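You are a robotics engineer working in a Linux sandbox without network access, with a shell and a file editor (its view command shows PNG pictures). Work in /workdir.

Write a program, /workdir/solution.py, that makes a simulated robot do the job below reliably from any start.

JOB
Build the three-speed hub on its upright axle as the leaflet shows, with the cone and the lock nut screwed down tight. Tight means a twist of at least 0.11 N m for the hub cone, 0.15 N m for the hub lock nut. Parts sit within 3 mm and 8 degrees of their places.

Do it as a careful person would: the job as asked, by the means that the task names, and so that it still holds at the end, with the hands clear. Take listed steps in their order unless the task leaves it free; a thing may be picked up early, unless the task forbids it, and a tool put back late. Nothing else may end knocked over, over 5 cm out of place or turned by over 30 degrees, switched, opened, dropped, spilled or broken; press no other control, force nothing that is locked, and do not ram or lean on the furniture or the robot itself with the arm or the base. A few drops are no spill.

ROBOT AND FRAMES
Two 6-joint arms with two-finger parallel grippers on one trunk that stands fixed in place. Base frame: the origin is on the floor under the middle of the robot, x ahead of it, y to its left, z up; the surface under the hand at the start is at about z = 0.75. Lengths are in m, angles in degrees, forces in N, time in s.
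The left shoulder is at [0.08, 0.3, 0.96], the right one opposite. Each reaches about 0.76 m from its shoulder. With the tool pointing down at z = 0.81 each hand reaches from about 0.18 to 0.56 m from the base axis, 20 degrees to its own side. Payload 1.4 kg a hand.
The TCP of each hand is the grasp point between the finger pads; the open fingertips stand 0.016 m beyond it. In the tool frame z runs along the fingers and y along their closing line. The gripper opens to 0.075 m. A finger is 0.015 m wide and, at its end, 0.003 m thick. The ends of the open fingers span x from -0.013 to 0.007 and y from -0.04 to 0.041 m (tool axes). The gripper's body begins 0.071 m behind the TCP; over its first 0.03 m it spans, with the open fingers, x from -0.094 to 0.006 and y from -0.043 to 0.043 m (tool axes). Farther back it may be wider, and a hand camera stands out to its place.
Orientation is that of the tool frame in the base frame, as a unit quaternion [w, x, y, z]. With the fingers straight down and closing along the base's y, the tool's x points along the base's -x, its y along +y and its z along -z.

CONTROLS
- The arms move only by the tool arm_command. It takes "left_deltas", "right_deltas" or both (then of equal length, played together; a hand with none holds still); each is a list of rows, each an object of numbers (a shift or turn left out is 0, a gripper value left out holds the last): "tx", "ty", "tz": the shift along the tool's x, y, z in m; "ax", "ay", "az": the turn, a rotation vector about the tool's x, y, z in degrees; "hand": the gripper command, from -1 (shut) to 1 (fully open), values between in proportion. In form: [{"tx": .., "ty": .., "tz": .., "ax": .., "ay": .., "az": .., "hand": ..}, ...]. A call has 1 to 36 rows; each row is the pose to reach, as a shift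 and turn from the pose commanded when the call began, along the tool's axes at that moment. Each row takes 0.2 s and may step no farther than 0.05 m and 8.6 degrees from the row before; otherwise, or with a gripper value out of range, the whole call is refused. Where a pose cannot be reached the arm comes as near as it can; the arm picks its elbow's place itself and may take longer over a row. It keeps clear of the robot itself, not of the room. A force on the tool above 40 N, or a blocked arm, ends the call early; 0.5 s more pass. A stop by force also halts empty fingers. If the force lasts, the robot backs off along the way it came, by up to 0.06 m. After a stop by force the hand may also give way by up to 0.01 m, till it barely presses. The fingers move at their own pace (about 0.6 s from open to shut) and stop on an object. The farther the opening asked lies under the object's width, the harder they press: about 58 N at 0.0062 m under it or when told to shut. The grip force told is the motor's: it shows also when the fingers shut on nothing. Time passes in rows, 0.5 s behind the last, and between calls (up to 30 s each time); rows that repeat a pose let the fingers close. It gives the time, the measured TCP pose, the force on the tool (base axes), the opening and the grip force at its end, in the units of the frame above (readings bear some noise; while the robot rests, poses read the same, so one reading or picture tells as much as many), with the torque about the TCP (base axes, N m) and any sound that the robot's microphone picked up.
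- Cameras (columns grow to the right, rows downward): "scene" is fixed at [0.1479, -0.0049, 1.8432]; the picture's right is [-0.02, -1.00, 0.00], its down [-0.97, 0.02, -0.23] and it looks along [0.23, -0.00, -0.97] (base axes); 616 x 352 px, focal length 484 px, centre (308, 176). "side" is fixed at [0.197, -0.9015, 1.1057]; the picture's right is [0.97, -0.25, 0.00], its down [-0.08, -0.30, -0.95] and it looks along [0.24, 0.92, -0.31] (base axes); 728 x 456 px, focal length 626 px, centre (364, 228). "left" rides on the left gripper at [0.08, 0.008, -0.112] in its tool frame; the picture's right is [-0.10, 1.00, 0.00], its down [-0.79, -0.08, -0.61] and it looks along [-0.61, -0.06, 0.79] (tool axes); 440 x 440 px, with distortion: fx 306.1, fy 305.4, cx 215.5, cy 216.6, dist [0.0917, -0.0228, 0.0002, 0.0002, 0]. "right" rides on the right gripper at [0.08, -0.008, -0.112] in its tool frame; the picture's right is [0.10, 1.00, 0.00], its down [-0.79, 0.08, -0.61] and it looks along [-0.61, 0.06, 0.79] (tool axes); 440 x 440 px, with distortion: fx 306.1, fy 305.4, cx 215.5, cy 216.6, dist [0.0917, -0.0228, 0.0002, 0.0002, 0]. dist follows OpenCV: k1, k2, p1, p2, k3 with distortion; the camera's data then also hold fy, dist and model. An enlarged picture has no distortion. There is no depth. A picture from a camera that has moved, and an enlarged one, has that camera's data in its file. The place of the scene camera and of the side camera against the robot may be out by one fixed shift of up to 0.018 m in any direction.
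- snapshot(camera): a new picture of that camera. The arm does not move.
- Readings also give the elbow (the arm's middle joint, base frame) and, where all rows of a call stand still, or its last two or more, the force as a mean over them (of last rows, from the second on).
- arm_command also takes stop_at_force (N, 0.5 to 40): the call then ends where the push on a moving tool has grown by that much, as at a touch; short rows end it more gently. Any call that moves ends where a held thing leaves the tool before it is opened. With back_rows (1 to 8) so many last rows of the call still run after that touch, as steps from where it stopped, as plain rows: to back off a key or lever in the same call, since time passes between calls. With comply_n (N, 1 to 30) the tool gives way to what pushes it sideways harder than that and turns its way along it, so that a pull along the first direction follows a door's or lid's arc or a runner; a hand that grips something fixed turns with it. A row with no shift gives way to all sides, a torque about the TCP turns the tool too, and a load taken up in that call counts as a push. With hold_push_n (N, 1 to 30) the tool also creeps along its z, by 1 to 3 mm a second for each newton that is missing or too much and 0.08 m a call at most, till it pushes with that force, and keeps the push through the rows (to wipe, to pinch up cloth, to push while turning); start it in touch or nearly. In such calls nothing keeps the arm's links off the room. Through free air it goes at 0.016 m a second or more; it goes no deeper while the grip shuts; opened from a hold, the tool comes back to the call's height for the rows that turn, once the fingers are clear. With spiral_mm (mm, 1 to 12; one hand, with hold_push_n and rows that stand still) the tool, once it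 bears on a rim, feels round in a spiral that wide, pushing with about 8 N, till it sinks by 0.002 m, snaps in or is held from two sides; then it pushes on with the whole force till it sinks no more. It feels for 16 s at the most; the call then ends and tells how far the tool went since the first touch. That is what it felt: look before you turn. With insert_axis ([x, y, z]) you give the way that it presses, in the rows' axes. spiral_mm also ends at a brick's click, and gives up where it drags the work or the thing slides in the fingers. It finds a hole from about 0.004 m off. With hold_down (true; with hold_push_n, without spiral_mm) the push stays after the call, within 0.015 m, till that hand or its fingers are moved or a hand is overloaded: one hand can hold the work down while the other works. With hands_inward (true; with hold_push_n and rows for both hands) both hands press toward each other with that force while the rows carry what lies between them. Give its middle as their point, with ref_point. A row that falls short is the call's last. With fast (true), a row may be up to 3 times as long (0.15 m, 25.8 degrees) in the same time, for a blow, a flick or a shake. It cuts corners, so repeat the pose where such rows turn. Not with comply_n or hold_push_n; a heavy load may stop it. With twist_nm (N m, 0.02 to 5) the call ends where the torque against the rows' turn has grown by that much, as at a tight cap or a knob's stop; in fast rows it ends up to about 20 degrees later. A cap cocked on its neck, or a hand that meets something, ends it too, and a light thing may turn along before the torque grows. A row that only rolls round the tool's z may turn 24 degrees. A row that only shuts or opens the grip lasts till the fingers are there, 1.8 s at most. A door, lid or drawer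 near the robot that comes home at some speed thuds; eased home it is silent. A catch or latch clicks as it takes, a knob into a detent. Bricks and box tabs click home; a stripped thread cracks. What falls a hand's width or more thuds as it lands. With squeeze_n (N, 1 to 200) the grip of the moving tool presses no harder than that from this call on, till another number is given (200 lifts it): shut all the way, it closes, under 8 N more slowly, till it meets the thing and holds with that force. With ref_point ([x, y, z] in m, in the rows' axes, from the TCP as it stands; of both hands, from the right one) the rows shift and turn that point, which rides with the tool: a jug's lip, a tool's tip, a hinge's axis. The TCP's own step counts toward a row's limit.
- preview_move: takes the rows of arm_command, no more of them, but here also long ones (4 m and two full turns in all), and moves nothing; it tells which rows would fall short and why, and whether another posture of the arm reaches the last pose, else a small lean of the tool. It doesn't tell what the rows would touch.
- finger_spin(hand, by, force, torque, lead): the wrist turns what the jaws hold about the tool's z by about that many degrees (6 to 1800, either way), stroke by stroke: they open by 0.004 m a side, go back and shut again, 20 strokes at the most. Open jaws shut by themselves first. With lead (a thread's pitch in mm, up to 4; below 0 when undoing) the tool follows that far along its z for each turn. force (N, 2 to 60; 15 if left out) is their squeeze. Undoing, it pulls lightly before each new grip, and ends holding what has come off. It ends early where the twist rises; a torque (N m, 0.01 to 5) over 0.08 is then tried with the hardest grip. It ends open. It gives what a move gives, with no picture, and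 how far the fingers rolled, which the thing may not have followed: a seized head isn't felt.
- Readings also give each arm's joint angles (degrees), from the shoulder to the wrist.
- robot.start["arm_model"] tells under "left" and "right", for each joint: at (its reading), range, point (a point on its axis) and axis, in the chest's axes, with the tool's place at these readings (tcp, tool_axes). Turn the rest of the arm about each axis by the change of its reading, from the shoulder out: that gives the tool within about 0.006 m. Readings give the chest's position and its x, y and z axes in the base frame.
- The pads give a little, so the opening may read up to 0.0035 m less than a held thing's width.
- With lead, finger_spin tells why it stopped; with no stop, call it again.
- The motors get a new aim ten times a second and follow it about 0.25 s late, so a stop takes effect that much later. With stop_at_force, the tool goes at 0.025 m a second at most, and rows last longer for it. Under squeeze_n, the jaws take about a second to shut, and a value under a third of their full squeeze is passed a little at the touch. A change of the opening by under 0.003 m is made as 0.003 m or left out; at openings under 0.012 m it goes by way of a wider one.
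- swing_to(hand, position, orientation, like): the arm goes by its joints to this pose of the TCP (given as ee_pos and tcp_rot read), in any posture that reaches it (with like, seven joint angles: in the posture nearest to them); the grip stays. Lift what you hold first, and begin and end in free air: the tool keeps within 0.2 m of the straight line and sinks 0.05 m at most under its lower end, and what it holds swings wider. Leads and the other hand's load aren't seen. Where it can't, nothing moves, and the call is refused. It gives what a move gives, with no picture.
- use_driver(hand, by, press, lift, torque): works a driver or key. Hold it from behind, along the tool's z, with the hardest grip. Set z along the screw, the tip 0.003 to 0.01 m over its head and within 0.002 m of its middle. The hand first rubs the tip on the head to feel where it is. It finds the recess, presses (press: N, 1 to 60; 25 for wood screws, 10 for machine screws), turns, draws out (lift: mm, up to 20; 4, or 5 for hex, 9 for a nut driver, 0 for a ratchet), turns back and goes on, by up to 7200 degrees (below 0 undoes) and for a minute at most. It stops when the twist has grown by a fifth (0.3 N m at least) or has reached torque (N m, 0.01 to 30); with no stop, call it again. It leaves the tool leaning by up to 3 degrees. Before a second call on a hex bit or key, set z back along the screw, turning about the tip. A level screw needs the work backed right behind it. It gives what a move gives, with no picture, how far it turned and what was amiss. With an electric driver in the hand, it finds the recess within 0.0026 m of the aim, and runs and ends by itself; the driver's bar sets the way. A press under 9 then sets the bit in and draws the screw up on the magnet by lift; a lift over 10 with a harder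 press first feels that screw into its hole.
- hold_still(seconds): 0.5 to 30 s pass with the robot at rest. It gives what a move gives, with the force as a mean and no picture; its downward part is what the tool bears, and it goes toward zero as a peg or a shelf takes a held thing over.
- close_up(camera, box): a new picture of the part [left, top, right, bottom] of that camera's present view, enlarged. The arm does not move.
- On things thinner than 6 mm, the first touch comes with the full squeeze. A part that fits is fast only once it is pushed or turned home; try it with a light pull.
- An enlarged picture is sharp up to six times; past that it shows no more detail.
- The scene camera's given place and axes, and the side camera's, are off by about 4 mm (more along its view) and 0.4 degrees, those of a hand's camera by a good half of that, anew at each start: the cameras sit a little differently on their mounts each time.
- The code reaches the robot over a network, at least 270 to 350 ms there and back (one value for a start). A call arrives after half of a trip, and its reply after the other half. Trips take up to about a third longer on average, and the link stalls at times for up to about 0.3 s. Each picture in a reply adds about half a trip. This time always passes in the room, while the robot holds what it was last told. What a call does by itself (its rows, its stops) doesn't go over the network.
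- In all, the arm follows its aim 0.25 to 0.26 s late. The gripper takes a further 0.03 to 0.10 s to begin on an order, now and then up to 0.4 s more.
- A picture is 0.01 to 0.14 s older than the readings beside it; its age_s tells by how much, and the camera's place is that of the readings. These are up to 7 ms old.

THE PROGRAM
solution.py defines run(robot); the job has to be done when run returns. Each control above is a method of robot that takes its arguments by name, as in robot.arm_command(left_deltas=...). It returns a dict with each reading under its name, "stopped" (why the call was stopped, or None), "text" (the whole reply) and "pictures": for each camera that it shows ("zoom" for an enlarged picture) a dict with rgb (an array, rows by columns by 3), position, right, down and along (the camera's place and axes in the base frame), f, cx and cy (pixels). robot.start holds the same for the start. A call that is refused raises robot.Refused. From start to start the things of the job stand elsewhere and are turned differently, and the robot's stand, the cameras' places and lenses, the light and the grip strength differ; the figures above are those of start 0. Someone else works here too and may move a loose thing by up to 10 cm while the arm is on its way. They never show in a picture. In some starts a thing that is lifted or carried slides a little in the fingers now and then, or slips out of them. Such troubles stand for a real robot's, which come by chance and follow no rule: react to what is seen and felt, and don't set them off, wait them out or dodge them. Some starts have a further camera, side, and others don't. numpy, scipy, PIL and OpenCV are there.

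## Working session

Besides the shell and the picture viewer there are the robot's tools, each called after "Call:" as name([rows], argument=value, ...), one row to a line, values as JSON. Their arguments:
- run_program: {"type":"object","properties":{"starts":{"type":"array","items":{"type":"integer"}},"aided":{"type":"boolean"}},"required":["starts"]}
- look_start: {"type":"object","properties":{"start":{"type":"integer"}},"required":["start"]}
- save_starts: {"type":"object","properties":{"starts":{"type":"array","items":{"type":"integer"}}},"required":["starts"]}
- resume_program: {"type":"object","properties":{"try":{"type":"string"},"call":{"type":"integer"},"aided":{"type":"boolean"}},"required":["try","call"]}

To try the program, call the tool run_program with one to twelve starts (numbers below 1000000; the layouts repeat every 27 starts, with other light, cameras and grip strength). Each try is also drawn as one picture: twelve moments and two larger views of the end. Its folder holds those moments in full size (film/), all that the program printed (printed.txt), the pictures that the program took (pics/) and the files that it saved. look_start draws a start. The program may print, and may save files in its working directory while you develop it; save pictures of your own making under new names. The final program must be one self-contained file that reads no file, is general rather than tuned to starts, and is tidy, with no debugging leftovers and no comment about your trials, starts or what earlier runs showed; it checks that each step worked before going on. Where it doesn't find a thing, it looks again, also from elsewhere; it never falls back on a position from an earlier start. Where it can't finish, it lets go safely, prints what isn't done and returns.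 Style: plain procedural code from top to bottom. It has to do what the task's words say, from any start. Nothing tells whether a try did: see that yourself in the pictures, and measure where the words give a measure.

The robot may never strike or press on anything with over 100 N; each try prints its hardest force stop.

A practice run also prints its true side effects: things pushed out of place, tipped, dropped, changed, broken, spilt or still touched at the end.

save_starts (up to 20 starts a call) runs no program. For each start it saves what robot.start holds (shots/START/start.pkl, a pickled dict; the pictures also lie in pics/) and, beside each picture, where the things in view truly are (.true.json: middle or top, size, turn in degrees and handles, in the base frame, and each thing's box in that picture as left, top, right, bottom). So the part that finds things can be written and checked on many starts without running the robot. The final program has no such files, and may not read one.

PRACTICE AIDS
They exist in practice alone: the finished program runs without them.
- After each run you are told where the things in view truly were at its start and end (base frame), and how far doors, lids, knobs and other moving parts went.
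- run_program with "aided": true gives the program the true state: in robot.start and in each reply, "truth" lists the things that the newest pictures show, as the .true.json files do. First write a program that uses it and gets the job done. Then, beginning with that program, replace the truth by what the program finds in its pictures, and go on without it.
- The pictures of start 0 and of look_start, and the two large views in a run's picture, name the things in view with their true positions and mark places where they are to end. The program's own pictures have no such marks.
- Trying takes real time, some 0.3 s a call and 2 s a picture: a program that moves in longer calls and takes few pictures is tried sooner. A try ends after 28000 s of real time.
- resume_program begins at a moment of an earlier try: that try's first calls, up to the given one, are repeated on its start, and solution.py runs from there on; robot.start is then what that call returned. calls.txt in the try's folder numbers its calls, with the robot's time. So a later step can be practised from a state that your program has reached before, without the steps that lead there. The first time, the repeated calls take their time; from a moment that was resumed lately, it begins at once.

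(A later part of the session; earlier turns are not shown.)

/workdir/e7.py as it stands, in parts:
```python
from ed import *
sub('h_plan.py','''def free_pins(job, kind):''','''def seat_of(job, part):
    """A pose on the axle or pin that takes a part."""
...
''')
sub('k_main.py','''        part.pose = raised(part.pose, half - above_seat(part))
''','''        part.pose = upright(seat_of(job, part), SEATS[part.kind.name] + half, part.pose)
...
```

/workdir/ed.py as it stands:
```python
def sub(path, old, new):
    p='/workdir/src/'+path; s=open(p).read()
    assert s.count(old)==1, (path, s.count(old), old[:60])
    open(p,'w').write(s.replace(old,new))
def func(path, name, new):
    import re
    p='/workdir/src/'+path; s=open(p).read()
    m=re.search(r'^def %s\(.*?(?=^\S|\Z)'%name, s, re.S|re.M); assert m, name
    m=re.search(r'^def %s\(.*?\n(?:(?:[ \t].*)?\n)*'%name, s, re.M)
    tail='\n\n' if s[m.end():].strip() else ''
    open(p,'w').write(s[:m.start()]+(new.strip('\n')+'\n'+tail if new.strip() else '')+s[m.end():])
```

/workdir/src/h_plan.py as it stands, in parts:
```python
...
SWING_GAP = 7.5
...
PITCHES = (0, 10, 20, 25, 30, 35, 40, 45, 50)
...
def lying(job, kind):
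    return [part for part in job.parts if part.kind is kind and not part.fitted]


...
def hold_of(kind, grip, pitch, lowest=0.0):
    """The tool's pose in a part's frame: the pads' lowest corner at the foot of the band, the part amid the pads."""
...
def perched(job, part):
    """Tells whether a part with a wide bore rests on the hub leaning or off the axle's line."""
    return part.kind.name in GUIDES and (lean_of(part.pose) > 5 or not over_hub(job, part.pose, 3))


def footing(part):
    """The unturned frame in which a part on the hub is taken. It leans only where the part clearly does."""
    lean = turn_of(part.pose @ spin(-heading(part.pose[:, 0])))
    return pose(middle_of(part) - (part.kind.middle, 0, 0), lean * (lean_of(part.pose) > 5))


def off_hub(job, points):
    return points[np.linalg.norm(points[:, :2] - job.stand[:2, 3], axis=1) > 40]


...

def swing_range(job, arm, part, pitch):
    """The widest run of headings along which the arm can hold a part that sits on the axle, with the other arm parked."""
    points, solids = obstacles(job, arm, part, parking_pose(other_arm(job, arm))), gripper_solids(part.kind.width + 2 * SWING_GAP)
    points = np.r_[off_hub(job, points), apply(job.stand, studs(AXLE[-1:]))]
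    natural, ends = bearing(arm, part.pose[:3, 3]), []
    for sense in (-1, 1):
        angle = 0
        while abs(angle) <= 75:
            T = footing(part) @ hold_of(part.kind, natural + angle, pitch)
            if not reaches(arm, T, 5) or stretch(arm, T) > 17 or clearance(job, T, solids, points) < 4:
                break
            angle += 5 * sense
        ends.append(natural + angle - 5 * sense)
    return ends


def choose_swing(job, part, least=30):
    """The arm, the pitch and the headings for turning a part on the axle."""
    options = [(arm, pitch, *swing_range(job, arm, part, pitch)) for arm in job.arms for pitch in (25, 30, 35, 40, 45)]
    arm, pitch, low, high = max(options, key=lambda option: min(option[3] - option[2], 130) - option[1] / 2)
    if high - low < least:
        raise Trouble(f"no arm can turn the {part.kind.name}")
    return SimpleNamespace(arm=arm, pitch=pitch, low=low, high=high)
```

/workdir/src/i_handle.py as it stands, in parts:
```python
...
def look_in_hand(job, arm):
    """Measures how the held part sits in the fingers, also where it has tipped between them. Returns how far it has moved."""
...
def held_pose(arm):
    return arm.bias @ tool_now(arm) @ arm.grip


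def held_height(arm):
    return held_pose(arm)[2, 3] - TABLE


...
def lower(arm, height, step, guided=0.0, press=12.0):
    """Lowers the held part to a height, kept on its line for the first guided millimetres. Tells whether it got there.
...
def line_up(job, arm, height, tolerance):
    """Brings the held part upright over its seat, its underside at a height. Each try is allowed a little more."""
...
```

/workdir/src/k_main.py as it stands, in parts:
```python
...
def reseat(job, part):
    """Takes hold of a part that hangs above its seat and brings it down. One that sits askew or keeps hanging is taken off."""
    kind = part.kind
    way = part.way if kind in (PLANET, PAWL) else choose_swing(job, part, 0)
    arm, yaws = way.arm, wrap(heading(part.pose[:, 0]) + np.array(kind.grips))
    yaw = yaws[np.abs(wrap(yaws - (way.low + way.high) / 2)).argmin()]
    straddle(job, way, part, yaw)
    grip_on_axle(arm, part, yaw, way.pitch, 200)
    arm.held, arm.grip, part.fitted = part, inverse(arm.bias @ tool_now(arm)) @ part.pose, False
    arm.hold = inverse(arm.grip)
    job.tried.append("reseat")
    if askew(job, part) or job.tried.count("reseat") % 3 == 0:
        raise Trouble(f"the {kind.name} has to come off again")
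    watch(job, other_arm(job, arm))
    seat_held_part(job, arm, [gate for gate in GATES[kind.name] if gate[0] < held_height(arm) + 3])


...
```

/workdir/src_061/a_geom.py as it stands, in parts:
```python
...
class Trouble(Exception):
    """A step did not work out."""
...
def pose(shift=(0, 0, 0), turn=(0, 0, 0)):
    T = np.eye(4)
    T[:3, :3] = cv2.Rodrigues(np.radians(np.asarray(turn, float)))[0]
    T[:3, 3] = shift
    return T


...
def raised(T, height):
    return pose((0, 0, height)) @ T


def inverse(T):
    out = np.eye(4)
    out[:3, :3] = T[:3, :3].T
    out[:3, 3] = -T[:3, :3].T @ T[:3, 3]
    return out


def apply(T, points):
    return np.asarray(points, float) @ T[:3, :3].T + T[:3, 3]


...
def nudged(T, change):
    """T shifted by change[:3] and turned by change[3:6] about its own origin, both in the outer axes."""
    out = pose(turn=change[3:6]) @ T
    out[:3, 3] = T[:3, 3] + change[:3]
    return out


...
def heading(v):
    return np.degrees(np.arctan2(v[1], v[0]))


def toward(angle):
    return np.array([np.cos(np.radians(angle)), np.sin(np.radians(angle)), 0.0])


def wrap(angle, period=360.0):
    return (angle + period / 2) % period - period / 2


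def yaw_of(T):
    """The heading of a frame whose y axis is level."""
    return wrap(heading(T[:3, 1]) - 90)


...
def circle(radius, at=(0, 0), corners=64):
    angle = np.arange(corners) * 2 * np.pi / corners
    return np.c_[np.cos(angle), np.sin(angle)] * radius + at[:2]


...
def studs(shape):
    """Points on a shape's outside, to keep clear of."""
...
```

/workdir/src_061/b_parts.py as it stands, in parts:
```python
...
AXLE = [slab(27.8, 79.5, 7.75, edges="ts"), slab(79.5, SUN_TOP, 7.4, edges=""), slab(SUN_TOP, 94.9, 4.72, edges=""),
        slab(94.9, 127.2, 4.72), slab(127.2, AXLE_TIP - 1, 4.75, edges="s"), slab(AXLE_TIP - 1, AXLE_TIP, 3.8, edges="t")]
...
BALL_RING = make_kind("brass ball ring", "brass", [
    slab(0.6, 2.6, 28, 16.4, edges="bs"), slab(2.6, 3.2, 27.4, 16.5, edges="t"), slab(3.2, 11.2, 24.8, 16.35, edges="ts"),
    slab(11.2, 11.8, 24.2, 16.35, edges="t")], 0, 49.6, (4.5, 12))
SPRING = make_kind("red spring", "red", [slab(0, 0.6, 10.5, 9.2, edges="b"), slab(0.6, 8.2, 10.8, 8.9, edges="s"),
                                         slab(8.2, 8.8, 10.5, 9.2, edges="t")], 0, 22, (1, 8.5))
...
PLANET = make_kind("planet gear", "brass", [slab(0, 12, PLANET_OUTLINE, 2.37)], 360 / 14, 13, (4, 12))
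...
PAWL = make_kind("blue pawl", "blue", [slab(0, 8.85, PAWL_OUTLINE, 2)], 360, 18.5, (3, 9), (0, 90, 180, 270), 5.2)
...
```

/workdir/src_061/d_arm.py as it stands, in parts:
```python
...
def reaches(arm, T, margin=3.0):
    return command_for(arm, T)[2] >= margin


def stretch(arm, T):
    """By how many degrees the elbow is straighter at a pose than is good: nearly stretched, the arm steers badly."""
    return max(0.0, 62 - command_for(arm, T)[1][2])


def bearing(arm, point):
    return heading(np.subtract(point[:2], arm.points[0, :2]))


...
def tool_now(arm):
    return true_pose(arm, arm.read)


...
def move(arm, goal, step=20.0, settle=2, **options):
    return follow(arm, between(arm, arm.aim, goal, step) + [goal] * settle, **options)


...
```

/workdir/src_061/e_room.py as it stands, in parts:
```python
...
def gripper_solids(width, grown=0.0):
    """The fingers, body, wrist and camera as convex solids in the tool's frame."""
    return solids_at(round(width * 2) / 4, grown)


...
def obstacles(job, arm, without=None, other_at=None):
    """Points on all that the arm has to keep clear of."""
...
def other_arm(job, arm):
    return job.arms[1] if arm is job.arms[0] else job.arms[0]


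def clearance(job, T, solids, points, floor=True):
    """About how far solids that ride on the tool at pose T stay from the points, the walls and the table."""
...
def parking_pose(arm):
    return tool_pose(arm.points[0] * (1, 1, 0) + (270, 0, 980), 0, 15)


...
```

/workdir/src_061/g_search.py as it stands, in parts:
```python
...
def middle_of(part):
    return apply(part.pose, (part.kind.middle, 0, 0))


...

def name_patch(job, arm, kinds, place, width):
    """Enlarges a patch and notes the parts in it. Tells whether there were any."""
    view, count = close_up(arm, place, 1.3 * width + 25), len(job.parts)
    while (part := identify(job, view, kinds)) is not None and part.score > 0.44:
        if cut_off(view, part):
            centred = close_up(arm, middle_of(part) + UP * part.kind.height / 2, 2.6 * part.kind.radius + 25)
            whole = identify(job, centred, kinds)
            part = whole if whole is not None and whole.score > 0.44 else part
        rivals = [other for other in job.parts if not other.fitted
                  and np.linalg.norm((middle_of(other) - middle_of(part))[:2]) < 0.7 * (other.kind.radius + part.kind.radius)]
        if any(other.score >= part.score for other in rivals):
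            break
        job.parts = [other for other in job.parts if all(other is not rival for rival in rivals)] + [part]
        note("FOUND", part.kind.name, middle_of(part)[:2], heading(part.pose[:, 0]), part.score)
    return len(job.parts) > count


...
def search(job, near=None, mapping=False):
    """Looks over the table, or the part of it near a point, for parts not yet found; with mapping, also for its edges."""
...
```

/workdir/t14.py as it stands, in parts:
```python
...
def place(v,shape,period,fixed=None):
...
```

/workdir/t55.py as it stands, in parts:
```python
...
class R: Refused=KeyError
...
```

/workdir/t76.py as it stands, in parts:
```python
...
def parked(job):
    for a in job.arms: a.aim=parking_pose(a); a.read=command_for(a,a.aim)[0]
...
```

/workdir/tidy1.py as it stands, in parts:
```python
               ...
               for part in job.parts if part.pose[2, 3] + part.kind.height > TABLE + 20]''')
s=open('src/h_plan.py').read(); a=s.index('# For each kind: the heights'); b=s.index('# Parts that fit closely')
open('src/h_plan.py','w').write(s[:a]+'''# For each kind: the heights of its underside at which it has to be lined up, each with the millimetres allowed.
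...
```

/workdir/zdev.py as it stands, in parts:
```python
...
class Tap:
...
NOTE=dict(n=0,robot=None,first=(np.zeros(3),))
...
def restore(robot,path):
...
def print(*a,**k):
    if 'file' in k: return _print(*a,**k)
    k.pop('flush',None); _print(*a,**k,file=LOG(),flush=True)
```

```bash
cd /workdir; sed -n 1,146p src/g_search.py
```

```text
# ---------------------------------------------------------------- telling parts from the wood

WOOD = np.array([0.20, 0.32], np.float32)
# For each colour: its tint against the wood, and the least and the most that it stands out.
COLOURS = {"brass": ((0.08, 0.6), 0, 2), "grey": ((-0.2, -0.3), 0, 0.7), "blue": ((-0.34, -0.68), 0.55, 2),
           "green": ((-0.9, 0.1), 0.4, 3), "red": ((0.66, -0.2), 0.3, 3)}
# The gear ring's wall may mirror the wood, so that only its top stands out.
GEAR_RING_TOP = [slab(41.9, 42.4, 24.2, 21)]
KINDS = list({kind.name: kind for kind in ORDER}.values())


def against_wood(view):
    """Each pixel's tint less that of the wood round it, and how far apart the two are."""
    tint = (tints(view)[..., :2] - view.arm.grey).astype(np.float32)
    coarse = cv2.resize(tint, (55, 55), interpolation=cv2.INTER_AREA)
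    wood = np.broadcast_to(WOOD, coarse.shape)
    for blur, within in ((25, 0.18), (8, 0.12), (5, 0.1)):
        like = (np.linalg.norm((coarse - wood) * (1.5, 1), axis=2, keepdims=True) < within).astype(np.float32)
        weight = cv2.GaussianBlur(like, (0, 0), blur)[..., None]
        wood = (cv2.GaussianBlur(coarse * like, (0, 0), blur) + 0.01 * wood) / (weight + 0.01)
    tint = tint - cv2.resize(wood, tint.shape[1::-1])
    return tint, np.linalg.norm(tint * (1.5, 1), axis=2)


def silhouette(view, shape, T, shrink=1):
    """The pixels that a shape or a tuple of convex solids covers at pose T (camera frame)."""
    mask = np.zeros((view.rgb.shape[0] // shrink, view.rgb.shape[1] // shrink), np.uint8)

    def pixels(points):
        return (((to_pixels(view, apply(T, points)) + 0.5) / shrink - 0.5).clip(-3000, 3000) * 8).round().astype(np.int32)

    for piece in shape:
        if isinstance(shape, tuple):
            cv2.fillConvexPoly(mask, cv2.convexHull(pixels(piece.corners)), 1, shift=3)
        else:
            spacing = 1.5 if abs(piece["frame"][2, 2]) > 0.9 else 0.4
            for z in np.linspace(piece["low"], piece["high"], 2 + int((piece["high"] - piece["low"]) / spacing)):
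                loops = [apply(piece["frame"], np.c_[loop, np.full(len(loop), z)]) for loop in piece["loops"]]
                cv2.fillPoly(mask, [pixels(loop) for loop in loops], 1, shift=3)
    return mask


def grown(mask, radius):
    return cv2.dilate(mask.astype(np.uint8), cv2.getStructuringElement(cv2.MORPH_ELLIPSE, (2 * int(radius) + 1,) * 2))


def quartered(image):
    return cv2.resize(image.astype(np.float32), None, fx=0.25, fy=0.25, interpolation=cv2.INTER_AREA)


def summed(image, mask):
    """For each pixel: the sum of the image under the mask laid over it."""
    return cv2.filter2D(image.astype(np.float32), -1, mask.astype(np.float32), borderType=cv2.BORDER_CONSTANT)


def colour_map(tint, apart, colour):
    """For each pixel: 1 if it has a part's colour, 0 if it is wood, a little for any other colour."""
    middle, least, most = COLOURS[colour]
    alike = (tint @ unit(np.array(middle)) > 0.8 * np.linalg.norm(tint, axis=2)) & (apart > least) & (apart < most)
    return np.clip((apart - 0.08) / 0.1, 0, 1) * np.where(alike, 1.0, 0.25)


def known_pixels(job, view, margin):
    """The pixels that show the gripper, the stand, the leaflet or a part already found, widened by margin millimetres."""
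    back, size = inverse(view.eye), np.array(view.rgb.shape[1::-1])
    mask = silhouette(view, gripper_solids(view.arm.width, 2.5)[:-1], inverse(view.arm.mount))
    for shape, T in [(STAND + AXLE, job.stand), (job.leaflet, np.eye(4))] + [(part.kind.shape, part.pose) for part in job.parts]:
        depth = max((back @ T)[2, 3], 200) if isinstance(shape, list) else 400
        off_middle = np.abs(to_pixels(view, (back @ T)[:3, 3]) - size / 2)
        if isinstance(shape, tuple) or (off_middle < size / 2 + 170 * view.f / depth).all():
            mask |= grown(silhouette(view, shape, back @ T), 1 + margin * view.f / depth)
    return mask > 0


def slide(view, shape, at, maps):
    """Slides a shape's silhouette over the picture. Returns how well it fills a patch of its colour, and the pose there."""
    like, odd, free = maps
    T = inverse(view.eye) @ at
    inside = silhouette(view, shape, T, 4)
    ring = grown(inside, 2 + view.f / T[2, 3]) - grown(inside, 1)
    if not inside.any():
        return 0.0, at
    x, y, w, h = cv2.boundingRect(ring | inside)
    inside, ring = inside[y:y + h, x:x + w], ring[y:y + h, x:x + w]
    fill = summed(like * free, inside) / np.maximum(summed(free, inside), 0.75 * inside.sum())
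    fill -= summed(odd * free, ring) / np.maximum(summed(free, ring), 1)
    row, column = np.unravel_index(fill.argmax(), fill.shape)
    shift = 4 * np.array([column - x - w // 2, row - y - h // 2])
    return fill.max(), pose(on_level(view, to_pixels(view, T[:3, 3]) + shift, TABLE) - at[:3, 3]) @ at


def lying_spread(kind, reach):
    """How far the pose of a part on the table may be out. It is less sure how a tipped one has come to rest."""
    height, tilt = (2, 3) if kind.proper else (1, 0.3)
    return reach, reach, height, tilt, tilt, 5 if kind.period else 0.01


def fit_lying(view, kind, at, reach, screens):
    """Fits a part that lies near a pose, whichever way it is turned. Returns its pose and the share of its edges found."""
    spread = lying_spread(kind, reach)
    fits = [locate([view], kind.shape, at, spread, reach, screens)]
    if kind.period:
        back, middle = inverse(view.eye), pose((kind.middle, 0, 0))
        turned = [fits[0][0] @ middle @ spin(turn) @ inverse(middle) for turn in np.arange(7.5, kind.period - 3, 7.5)]
        turned.sort(key=lambda T: -edge_score(view, kind.shape, back @ T))
        fits += [locate([view], kind.shape, T, spread, 2, screens) for T in turned[:1 + int(kind.period // 120)]]
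    T, found = max(fits, key=lambda fit: fit[1])
    return pose(T[:3, 3], (0, 0, heading(T[:, 0]))), found


def identify(job, view, kinds):
    """The best match between one of the kinds and something unknown in an enlarged picture, as a part with its score."""
    tint, apart = against_wood(view)
    free, odd = quartered(~known_pixels(job, view, 1.5)), quartered(apart > 0.16)
    likes = {colour: quartered(colour_map(tint, apart, colour)) for colour in COLOURS}
    guesses = []
    for kind in kinds:
        middle = on_level(view, np.array(view.rgb.shape[1::-1]) / 2, TABLE + kind.height / 2) * (1, 1, 0) + UP * TABLE
        yaws = np.arange(0, kind.period or 1, 6.5 if kind is DRIVER else 15 if kind.proper or kind in (PAWL, CLUTCH) else 30)
        for sector in np.array_split(yaws, 4 if kind.proper and kind.period == 360 else 1):
            slid = [slide(view, shape, pose(middle, (0, 0, yaw)) @ pose((-kind.middle, 0, 0)), (likes[kind.colour], odd, free))
                    for yaw in sector for shape in [kind.shape] + [GEAR_RING_TOP] * (kind is GEAR_RING)]
            guesses.append((*max(slid, key=lambda guess: guess[0]), kind))
    parts = []
    for fill, at, kind in sorted(guesses, key=lambda guess: -guess[0])[:4 + 3 * (len(kinds) - len(KINDS))]:
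        if fill > 0.2:
            T, found = fit_lying(view, kind, at, 8 if kind.proper else 3, screens_near(job, at[:3, 3]))
            T[2, 3] = TABLE
            parts.append(SimpleNamespace(kind=kind, pose=T, score=found * (0.5 + 0.5 * fill), fitted=False, done=False,
                                         base=None, seat=None, way=None))
    note("identify", view, sorted(parts, key=lambda part: -part.score))
    return max(parts, key=lambda part: part.score, default=None)


# ---------------------------------------------------------------- searching the table

CELL = 5
CELLS = np.stack(np.meshgrid(np.arange(170, 900, CELL), np.arange(-660, 661, CELL), [TABLE], indexing="ij"), -1)[:, :, 0]
LEAFLET = np.r_[box((-3, 250), (-220, 220), (0,)), box((110, 150), (-220, 220), (270,))]


def within_table(job, points):
    return ((points[..., :2] > job.table[0]) & (points[..., :2] < job.table[1])).all(-1)


def map_room(job, wood, looked):
```

```bash
cd /workdir; for d in runs/06[15]_* runs/053_* runs/04[45]_*; do n=$(grep -c "ring does not sit right" $d/log.txt); [ $n -gt 0 ] && echo -n "${d#runs/}:$n "; done; echo; sed -n '/CHECKPOINT 2 /,/CHECKPOINT 3 /p' runs/065_start504/log.txt | grep -v "steer\|measure\|adrift\|anchor" | cut -c1-200 | head -75
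```

```text
061_start504:2 065_start477:1 065_start504:6 065_start505:1 053_start460:1 053_start463:2 053_start470:1 053_start472:1 053_start477:1 044_start312:3 044_start314:1 044_start318:1 045_start346:1 045_start376:1 045_start417:1 045_start420:1 
CHECKPOINT 2 call 247 t 373.8
247 374 WAY brass ball ring left 50 20 4.0 -14.12 1.45
250 383 look left brass ball ring 0.62 [-0.07 1.27 -0.58 0.09 -0.14 -0.]
255 388 look left brass ball ring 0.55 [0.37 -0.76 -0.17 0.09 0.06 -0.]
256 390 width 48.3 49.9
258 392 hand left brass ball ring 0.6 [-0.88 0.01 -0.21 0.19 -0.2 -0.]
261 401 hand left brass ball ring 0.56 [0.63 -0.55 -0.13 -0.26 0.02 -0.]
263 401 line up [4.34 -1.28 -10.59 -0.39 -1.43 -0.01]
266 405 line up [-1.97 -1.38 -1.25 -0.12 0.11 -0.]
270 411 lower 155.9 [-0.3 -0.1 162.8 1.] [0.2 -0.4 159.2 2.7] [-0.6 -0.4 157.6 0.1] [0. -0.6 155.5 1.5]
271 411 hand left brass ball ring 0.57 [-0.19 0.13 0.04 0.01 0. 0.]
274 418 lower 61.4 [-0.1 -0.3 119.9 0.4] [-0.1 -0.7 85. 0.2] [-0.2 -0.3 61.5 0.1]
276 418 line up [-1.5 0.03 -2.89 -0.12 0.38 -0.]
282 429 line up [0.17 0.68 0.29 -0.28 0.27 -0.]
288 439 line up [-0.02 -0.52 0.16 -0.25 0.38 -0.]
294 447 lower 49.4 [0.3 -0.1 55.4 -0.1] [0.2 -0.2 53.7 -0.3] [0.9 0.2 52.8 2.2] [1.6 -0.4 51.5 2.] [1.6 -0.7 50.7 1.7] [2. -0.8 49.7 5.]
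295 447 hand left brass ball ring 0.53 [0.31 0.34 0.66 3.94 9.33 0.13]
297 450 hand left brass ball ring 0.49 [0.27 -0.29 -0.17 0.17 0.26 0.]
299 450 line up [1.61 0.12 2.96 -4.56 -11.34 -0.28]
305 461 line up [-0.56 -1.84 0.8 0.04 0.1 -0.]
309 468 line up [-0.03 0.22 -0.41 -0.06 0.14 -0.]
315 475 lower 49.4 [0. 0.4 55.1 0.] [-0.3 0.4 53.3 0.1] [0.4 -0.2 53.2 5.1] [0.9 -0.3 52.5 3.1] [1.6 0.2 51.1 5.4] [1.9 0.1 50.8 8.]
317 477 hand left brass ball ring 0.38 [-0.11 2.98 4.33 -0.39 -2.63 -0.]
319 477 line up [0.19 -2.42 -2.01 0.7 3. -0.03]
325 489 line up [-0.4 0.59 -1.97 0.57 0.36 0.]
331 499 line up [-1.07 -0.62 -0.23 0.13 0.31 -0.]
337 510 line up [-0.42 0.35 -0.61 0.26 0.7 -0.]
341 516 lower 49.4 [0.9 -0.3 57.9 1.5] [1.4 -0.8 57.5 2.] [2.6 -0.5 57.5 5.1] [3.1 -1.6 57.2 4.]
343 517 hand left brass ball ring 0.42 [-0.95 0.57 -0.05 0.26 -0.08 0.]
345 517 line up [1.44 -1.56 -2.26 -0.29 0.73 -0.]
351 529 line up [-1.76 -0.82 0.78 0.67 -1.44 -0.01]
357 540 line up [-1.22 2.03 -0.61 0.55 -0.49 -0.]
362 548 line up [-2.1 1.78 -0.51 -0.2 -0.51 -0.]
365 552 line up [-1.35 1.18 -0.71 -0.27 -0.33 0.]
370 560 line up [-1.53 1.26 -0.28 -0.46 -0.44 0.]
373 564 line up [-1.28 -0.2 -0.45 -0.51 -0.47 0.]
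377 570 lower 49.4 [1.2 -0.6 57.3 3.7] [2.1 -1.2 57.2 3.6] [2.6 -1.6 57. 1.3] [2.8 -2.1 56.4 5.8]
378 573 wiggle 1 [1.11 -0.13] 57.07 [0.0, -1.0, 0.6]
379 576 wiggle 2 [0.5 -1.05] 56.97 [2.4, -0.1, 1.3]
380 579 wiggle 3 [-0.6 -0.59] 56.98 [2.3, -0.7, 0.1]
381 582 wiggle 4 [0.3 0.26] 56.73 [3.1, -0.9, 0.7]
383 584 hand left brass ball ring 0.46 [-3.56 0.81 -0.79 0.16 -0.19 -0.]
Trouble: the brass ball ring does not sit right in the fingers.
394 605 lower -2 [-1. -0.4 21.8 2.6] [-0.7 0.6 16.1 0.6] [-0.5 0.1 10.4 0.9] [0.5 -3.2 8.5 1.5] [2.9 -5.7 7.5 2.7]
397 608 look left brass ball ring 0.56 [0.52 1.52 1.6 -0.02 0.36 0.]
401 616 preview right [317.55 -95.72 770.34] 43.78 50.0 4 every row is in reach
401 616 WAY brass ball ring right 50 120 4.0 33.51 1.54
404 623 look right brass ball ring 0.66 [1.66 -0.5 -2.3 -0.01 -0.19 -0.]
410 629 look right brass ball ring 0.58 [0.38 -0.69 0.11 -0.08 -0.33 -0.]
411 632 width 48.6 50.4
413 633 hand right brass ball ring 0.59 [-0.83 -0.82 -0.63 0.03 -0.23 -0.]
419 644 hand right brass ball ring 0.57 [0.36 0.21 -0.15 -0.16 0.23 0.]
421 644 line up [1.77 2.91 -5.91 1.35 -1.16 0.01]
424 649 line up [3.58 -2.56 3. 0.06 -0.47 0.]
427 653 line up [-0.84 0.9 -1.9 0.16 -0.28 0.]
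434 662 lower 155.9 [0.3 0.3 165. -0.3] [-0.3 -0.4 161.3 -1.] [-0.1 0.2 161.1 -1.] [0.4 0.5 160.6 -0.1] [-0.5 -0.1 157.2 -0.3] [0.4 0.4 157.1 -0.4] [0.7 0.7 155.4 -0.3]
435 662 hand right brass ball ring 0.56 [0.1 0.34 -0.05 0.21 0.14 -0.]
438 668 lower 61.4 [0.1 0.6 120.7 0.1] [-0.6 -0.3 85.1 1.6] [-0.4 -1.5 61.7 -0.1]
440 668 line up [-1.15 2.15 -3.64 -0.54 0.22 0.]
446 679 line up [-0.36 -1.69 -1.47 0.15 -0.26 0.]
450 685 line up [0.1 0.08 0.73 0.18 -0.26 0.]
455 692 lower 49.4 [0.5 -0.2 56.3 -0.5] [0.2 -0.4 53.6 -0.5] [0.2 -0. 52.5 0.7] [0.5 0.2 52.3 1.9] [0.6 0.4 52.8 1.3]
457 694 hand right brass ball ring 0.56 [-1.67 -0.91 0.29 -0.24 0.81 -0.]
459 694 line up [0.43 1.17 4.4 0.73 -1.04 0.01]
464 703 line up [-0.13 -0.1 0.93 -0.2 0.14 0.]
469 710 lower 49.4 [0.5 -0. 54.8 -0.9] [0.5 -0.3 53.1 -1.8] [-0.3 0.2 52.4 0.8] [-0. 0.1 52.4 2.2] [-0.1 0.3 52.1 2.9]
471 711 hand right brass ball ring 0.56 [-1.6 -1.04 0.22 -0.43 0.87 -0.]
473 711 line up [0.05 0.97 4.65 0.31 -0.62 0.]
479 722 line up [0.49 0.91 1.13 0.01 0.28 -0.]
485 733 line up [0.17 -0.04 1.81 0.02 0.23 -0.]
491 741 lower 49.4 [0.6 -0.1 54.2 -0.1] [-0.4 -0.1 52.2 -0.1] [-0.1 -0.1 52. 1.7] [0.1 -0.3 52.3 3.2] [0.1 0.5 50.8 3.2] [0.3 0.9 50.3 2.3]
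493 742 hand right brass ball ring 0.54 [0.39 0.32 0.46 -3.01 4.25 -0.]
495 742 line up [1.28 -0.05 5.67 3.39 -4.41 0.13]
501 754 line up [0.88 0.04 0.41 -0.13 0.01 0.]
505 760 line up [0.04 0.17 -0.78 -0.15 0.04 0.]
```

```bash
cd /workdir; cat > t94.py <<'E'
import glob,re,sys,numpy as np,collections
pats=sys.argv[1:] or ['044','045','053','061','065']
rows=[];per=[]
for f in sorted(sum((glob.glob(f'runs/{p}_*/log.txt') for p in pats),[])):
    s=open(f).read()
    if 'CHECKPOINT 3 ' not in s: continue
    L=s.split('CHECKPOINT 2 ')[1].split('CHECKPOINT 3 ')[0].split('\n')
    t0=float(L[0].split()[-1]); t1=float(s.split('CHECKPOINT 3 ')[1].split('\n')[0].split()[-1])
    n=0;k=0;res=''
    for i,l in enumerate(L):
        if ' WAY ' in l: side=l.split('ring ')[1].split()[0]; yaw=float(l.split()[-2]); k=0
        if ' line up ' in l: lu=[float(x) for x in re.findall(r'\[([^\]]*)\]',l)[0].split()]
        m=re.search(r' lower (49\.4|5[0-4][.\d]*) ',l)
        if m and ' lower' in l and 'lower' not in L[i-1] and 'wiggle' not in L[i-1]:
            V=np.array([[float(x) for x in g.split()] for g in re.findall(r'\[([^\]]*)\]',l)])
            nxt=[x for x in L[i+1:] if ' line up ' in x or 'Trouble' in x or ' hub brass' in x][0]
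            ok=' hub brass' in nxt
            j=np.argmin(np.abs(V[:,2]-54.4))
            c,sn=np.cos(np.radians(yaw)),np.sin(np.radians(yaw)); Rm=np.array([[c,sn],[-sn,c]])
            off=Rm@(V[j,:2]-np.array(lu[:2])); tilt=Rm@np.array(lu[3:5])
            rows.append((ok,k,side=='left',*off,*tilt)); n+=1;k+=1; res+='+' if ok else '.'
    per.append((n,round(t1-t0),f.split('/')[1],res))
print(collections.Counter(p[0] for p in per)); print(np.percentile([p[1] for p in per],[10,50,75,90,100]))
for p in sorted(per,reverse=True)[:14]: print(p)
a=np.array(rows,float)
for k in range(5): print('attempt',k,(a[:,1]==k).sum(),a[a[:,1]==k,0].mean().round(2))
f=a[a[:,1]==0]
for s in (0,1):
  for ok in (1,0):
    g=f[(f[:,2]==s)&(f[:,0]==ok)]; print('left' if s else 'right','ok' if ok else 'no',len(g),g[:,3:].mean(0).round(2),g[:,3:].std(0).round(2))
E
python3 t94.py
```

```text
Counter({1: 22, 3: 8, 2: 6, 5: 5, 4: 4, 8: 3, 7: 3, 6: 2, 14: 1, 9: 1, 10: 1, 22: 1})
[  82.6  161.   275.   390.2 1199. ]
(22, 1199, '065_start504', '.....................+')
(14, 686, '044_start312', '.............+')
(10, 521, '061_start504', '.........+')
(9, 392, '053_start460', '........+')
(8, 389, '045_start417', '.......+')
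(8, 382, '044_start314', '.......+')
(8, 379, '053_start470', '.......+')
(7, 480, '053_start463', '......+')
(7, 416, '045_start376', '......+')
(7, 370, '045_start420', '......+')
(6, 372, '053_start472', '.....+')
(6, 322, '053_start477', '.....+')
(5, 329, '065_start511', '....+')
(5, 318, '065_start505', '....+')
attempt 0 82 0.33
attempt 1 51 0.16
attempt 2 39 0.18
attempt 3 29 0.24
attempt 4 10 0.8
right ok 7 [-0.14  0.04 -0.05  0.06] [0.41 0.24 0.13 0.34]
right no 12 [ 0.45 -0.02 -0.03  0.19] [0.47 0.52 0.1  0.2 ]
left ok 20 [ 0.14 -0.18  0.01  0.19] [0.54 0.42 0.18 0.23]
left no 43 [ 0.57 -0.2   0.03  0.23] [0.63 0.65 0.2  0.2 ]
```

```bash
cd /workdir; cat >> t94.py <<'E'
im=np.full((500,1000,3),255,np.uint8); import cv2
for s in (0,1):
    cx=250+500*s
    cv2.circle(im,(cx,250),100,(200,200,200)); cv2.line(im,(cx,0),(cx,500),(200,200,200)); cv2.line(im,(cx-250,250),(cx+250,250),(200,200,200))
    for r in a[(a[:,2]==1-s)&(a[:,1]<3)]:
        cv2.circle(im,(int(cx-100*r[4]),int(250-100*r[3])),5,(0,160,0) if r[0] else (0,0,255),-1 if r[1]==0 else 1)
cv2.imwrite('m.png',im)
E
python3 t94.py 034 035 040 042 044 045 052 053 061 065 | tail -9; ls runs/065_start504 | grep "n04[4-6]"
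```

```text
attempt 0 143 0.38
attempt 1 85 0.22
attempt 2 60 0.22
attempt 3 41 0.29
attempt 4 16 0.81
right ok 9 [-0.05  0.04 -0.04  0.07] [0.42 0.29 0.12 0.32]
right no 17 [ 0.32  0.07 -0.06  0.19] [0.46 0.6  0.1  0.2 ]
left ok 45 [ 0.11 -0.17  0.01  0.13] [0.49 0.58 0.17 0.24]
left no 72 [ 0.53 -0.2   0.02  0.17] [0.67 0.61 0.19 0.22]
n0440_measure.jpg
n0446_measure.jpg
n0450_measure.jpg
n0457_hand.jpg
n0459_measure.jpg
n0464_measure.jpg
```

View /workdir/m.png

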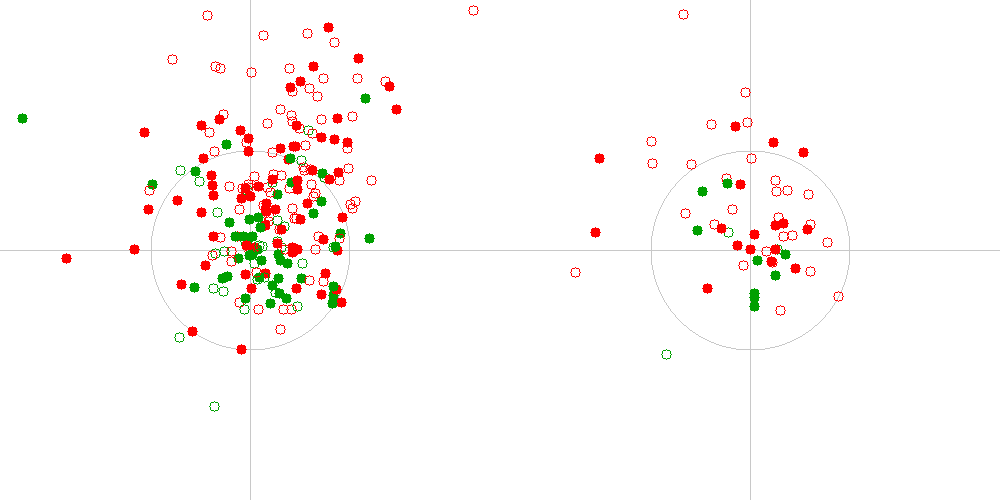

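```bash
cd /workdir; for s in 509 487 506 511 512; do grep " measure " runs/065_start$s/log.txt | awk 'NF==11' | cut -c1-100; done; cat > t95.py <<'E'
exec(open('t76.py').read().split("if __name__")[0])
job=restore(R(),'runs/065_start509/cp_2.pkl'); job.tried=[]; parked(job)
ring=lying(job,BALL_RING)[0]; ring.fitted=True
for d in range(0,360,45):
    ring.pose=nudged(raised(job.stand,50.5),np.r_[0,0,0,29*toward(d)])
    out=[]
    for arm in job.arms:
        for pitch in range(0,81,10):
            points, solids = obstacles(job, arm, ring, parking_pose(other_arm(job, arm))), gripper_solids(ring.kind.width + 2 * SWING_GAP)
            points = np.r_[off_hub(job, points), apply(job.stand, studs(AXLE[-1:]))]
            nat=bearing(arm,ring.pose[:3,3]); ok=''
            for ang in range(-75,76,15):
                T=footing(ring)@hold_of(ring.kind,nat+ang,pitch)
                ok+='r' if not reaches(arm,T,5) else 's' if stretch(arm,T)>17 else 'c' if clearance(job,T,solids,points)<4 else '+'
            if '+' in ok: out.append(f'{arm.side[0]}{pitch}:{ok}')
    print(d,' '.join(out))
E
python3 t95.py
```

```text
332 509 measure [1. -0. -4.6 -8.9 27.6 0.] [0.56 0.65]
263 380 measure [-0.1 0.6 -4.6 -26.7 -9.2 -0.] [0.6 0.68]
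285 416 measure [0.1 0.5 -4.7 -18.6 -13.8 -0.] [0.67 0.69]
818 1197 measure [-0.5 -0.9 -9. -18.1 -9.6 -0.] [0.63 0.75]
0 r20:ccccccc+++c r30:ccccc++++++ r40:cccc+++++++ r50:ccc++cccccc r60:cc++ccccccr r70:c+cccrrrrrr r80:+cccrrrrrrr l20:rs+cccccsrr l40:ccccccccc+r l50:ccccccc++cr l60:cccccc++ccr l70:ccccc++ccrr l80:ccccc+ccrrr
45 r40:rrccccc++rr r50:rscccc++ccr r60:rcccc++cccr r70:rccc+cccccr r80:rcc+ccccrrr l70:rcccccccc+r l80:rccccccc+cr
90 r70:rrccccc++rr r80:rscccc+cccr l60:r+ccccccccr
135 l20:rscccccc++s l40:r++cccccccc l60:rccc+cccccc l70:rccc++ccccc l80:rrrrc++cccc
180 r70:rsc+cccccrr r80:rccc+ccccsr l0:cccccccc+++ l10:cccccccccc+ l20:+++cccccccc l30:++c+ccccccc l40:+ccc++ccccc l50:rcccc++cccc l60:rrcrrc++ccc l70:rrrrrrrc+cc l80:rrrrrrrrc+c
225 r40:rr+++cccccr r50:rrcc++ccccr r60:rrccc++cccs r70:rrcccc++ccs r80:rrrrccc+ccc l20:ccc+++ccccc l30:c+++++++ccc l40:++cc+++++cc l50:+cccrrcc++c l60:rcrrrrrrc++
270 r20:c+++ccccccc r30:++++++ccccc r40:+++++++cccc r50:ccccccc+ccc r60:rccccccc+cc r70:rrrrrrccc+c r80:rrrrrrrccc+ l20:ccccc++++cc l30:cccc++++++c l40:ccc++++++++ l60:+ccrrrrrrcc l70:+ccrrrrrrrr
315 r20:cccc+++cccc r30:cc+++++++cc r40:c+++cc++++c r50:++ccccccc++ r60:+cccrrcccc+ l0:+++cccccccc l10:+cccccccccc l20:cccccccc+++ l30:ccccccc++++ l40:ccccc++++cc l50:cccc++ccccr l60:ccc++ccccrr
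```

```bash
cd /workdir; cat > t96.py <<'E'
import glob,re,collections
n=0;C=collections.Counter();P=collections.Counter();tries=0
for f in sorted(sum((glob.glob(f'runs/{p}_*/log.txt') for p in '032 034 035 040 042 044 045 053 061'.split()),[])):
    L=open(f).read().split('\n'); n+=1; k=0
    for i,l in enumerate(L):
        if 'slipped out' in l:
            k+=1; kind=l.split('the ')[1].split(' slipped')[0]; ph='lift'
            for m in L[i-1::-1]:
                if ' line up' in m: ph='hub'; break
                if ' width ' in m or ' grip ' in m: break
                if ' hand ' in m: ph='carry'
            C[kind,ph]+=1; P[ph]+=1
    tries+=k>0
print(n,tries,P); print(sorted(C.items()))
E
python3 t96.py
```

```text
108 17 Counter({'carry': 11, 'lift': 11, 'hub': 1})
[(('brass ball ring', 'carry'), 3), (('gear ring', 'lift'), 2), (('hub cone', 'carry'), 1), (('hub cone', 'lift'), 3), (('hub shell', 'carry'), 2), (('hub shell', 'hub'), 1), (('hub shell', 'lift'), 2), (('lock nut', 'carry'), 1), (('pawl plate', 'carry'), 3), (('pawl plate', 'lift'), 2), (('planet carrier', 'carry'), 1), (('planet carrier', 'lift'), 1), (('sprocket driver', 'lift'), 1)]
```

```bash
cd /workdir; python3 - <<'E'
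from ed import *
sub('g_search.py','''        rivals = [other for other in job.parts if not other.fitted
                  and np.linalg.norm((middle_of(other) - middle_of(part))[:2]) < 0.7 * (other.kind.radius + part.kind.radius)]
''','''        rivals = [other for other in job.parts if not other.fitted and overlap(part, other)]
''')
sub('g_search.py','''def name_patch(''','''def overlap(part, other):
    """Tells whether two finds claim the same place. A tipped part may well overhang a part of another kind."""
    if part.kind.proper and part.kind.proper is not (other.kind.proper or other.kind):
        return False
    return np.linalg.norm((middle_of(other) - middle_of(part))[:2]) < 0.7 * (other.kind.radius + part.kind.radius)


def name_patch(''')
func('h_plan.py','swing_range','''
def around_hub(job, arm, part):
    """Points on what an arm has to keep clear of while it holds a part on the axle, with the other arm parked."""
    points = obstacles(job, arm, part, parking_pose(other_arm(job, arm)))
    return np.r_[off_hub(job, points), apply(job.stand, studs(AXLE[-1:]))]


def can_straddle(job, arm, part, yaw, pitch, points):
    T, solids = footing(part) @ hold_of(part.kind, yaw, pitch), gripper_solids(part.kind.width + 2 * SWING_GAP)
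    return reaches(arm, T, 5) and stretch(arm, T) <= 17 and clearance(job, T, solids, points) >= 4


def swing_range(job, arm, part, pitch):
    """The widest run of headings along which the arm can hold a part that sits on the axle."""
    points, natural, ends = around_hub(job, arm, part), bearing(arm, part.pose[:3, 3]), []
    for sense in (-1, 1):
        angle = 0
        while abs(angle) <= 75 and can_straddle(job, arm, part, natural + angle, pitch, points):
            angle += 5 * sense
        ends.append(natural + angle - 5 * sense)
    return ends
''')
open('src/h_plan.py','a').write('''

def choose_lift_off(job, part):
    """The arm, the pitch and the heading for taking a perched part off the hub."""
    yaws = wrap(heading(part.pose[:, 0]) + np.array(part.kind.grips))
    for pitch, arm in product((40, 30, 50, 20, 60, 70, 80), job.arms):
        points, turns = around_hub(job, arm, part), np.abs(yaws - bearing(arm, part.pose[:3, 3]))
        for yaw in yaws[np.argsort(turns)[:15]]:
            if can_straddle(job, arm, part, yaw, pitch, points):
                return SimpleNamespace(arm=arm, pitch=pitch, low=yaw, high=yaw)
    raise Trouble(f"no hand can take the {part.kind.name} off")
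''')
sub('k_main.py','''    way = part.way if kind in (PLANET, PAWL) else choose_swing(job, part, 0)
''','''    if perched(job, part):
        way = choose_lift_off(job, part)
    else:
        way = part.way if kind in (PLANET, PAWL) else choose_swing(job, part, 0)
''')
sub('k_main.py','''    arm.hold = inverse(arm.grip)
''','''    arm.hold = inverse(arm.grip) if way.pitch <= PITCHES[-1] else hold_of(kind, yaw - heading(part.pose[:, 0]), PITCHES[-1])
''')
E
cat > x20.py <<'E'
final_run=run
PLANS={'A':(0,0,0),'B':(-0.9,0,0),'C':(-1.6,-3.5,4),'D':(-1.2,-3.5,0),'E':(-2.2,-5,6),'F':(1.0,3.5,-5)}
def run(robot):
    global pass_gate, build, upright
    cv2.setNumThreads(1)
    robot=Tap(robot); NOTE['robot']=robot; t0=time.time()
    rng=np.random.default_rng(int(robot.start['pictures']['left']['rgb'].sum()))
    real,real_build,real_up=pass_gate,build,upright
    todo=[k for _ in range(5) for k in rng.permutation(list(PLANS))]; OFF=[None]
    def upright(*a):
        T=real_up(*a)
        return T if OFF[0] is None or a[1]<40 else nudged(T,OFF[0])
    def build(job,kind):
        if kind is SPRING: return False
        return real_build(job,kind) or (kind is BALL_RING and real_build(job,kind))
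    def pass_gate(job,arm,gate,tolerance):
        if arm.held.kind is not BALL_RING or gate>100: return real(job,arm,gate,tolerance)
        while todo and robot.t<1500:
            name=todo.pop(); shift,tilt,drag=PLANS[name]; yaw=yaw_of(arm.aim); ahead,left=toward(yaw),toward(yaw+90); t=robot.t
            OFF[0]=np.r_[shift*ahead,tilt*left]
            try: line_up(job,arm,gate+3.2+abs(tilt)*.28,tolerance if not tilt else 0.7)
            finally: OFF[0]=None
            if tilt:
                lower(arm,gate-1,2.5,4,5); h1=held_height(arm)
                if drag: move(arm,nudged(arm.aim,np.r_[drag*ahead,0,0,0]),step=2,settle=0)
                move(arm,nudged(held_pose(arm),np.r_[0,0,-1.5,-tilt*left])@inverse(held_pose(arm))@arm.aim,settle=0)
                ok=lower(arm,gate-5,2.5,0,9)
            else: ok=lower(arm,gate-5,2.5,4,6); h1=0
            h=held_height(arm)
            try: ch=look_in_hand(job,arm)
            except Trouble:
                print('TRIAL',name,arm.side,0,ok,round(h1,1),round(h,1),'tipped'); raise
            print('TRIAL',name,arm.side,int(ok and np.abs(ch[3:5]).max()<4),ok,round(h1,1),round(h,1),round(ch[3:]@left,1),round(ch[3:]@ahead,1),round(robot.t-t))
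            move(arm, raised(arm.aim, max(0, tool_now(arm)[2, 3] - arm.aim[2, 3]) + gate + 10 - held_height(arm)), step=6, settle=0)
            look_in_hand(job,arm)
        return real(job,arm,gate,tolerance)
    try:
        final_run(robot)
    except Exception: print(traceback.format_exc()[-1200:])
    print('calls',robot.n,'wall',round(time.time()-t0),'in calls',round(robot.wall),'cpu',round(time.process_time()))
E
./mk.sh zdev.py x20.py
```

```text
(no output)
```

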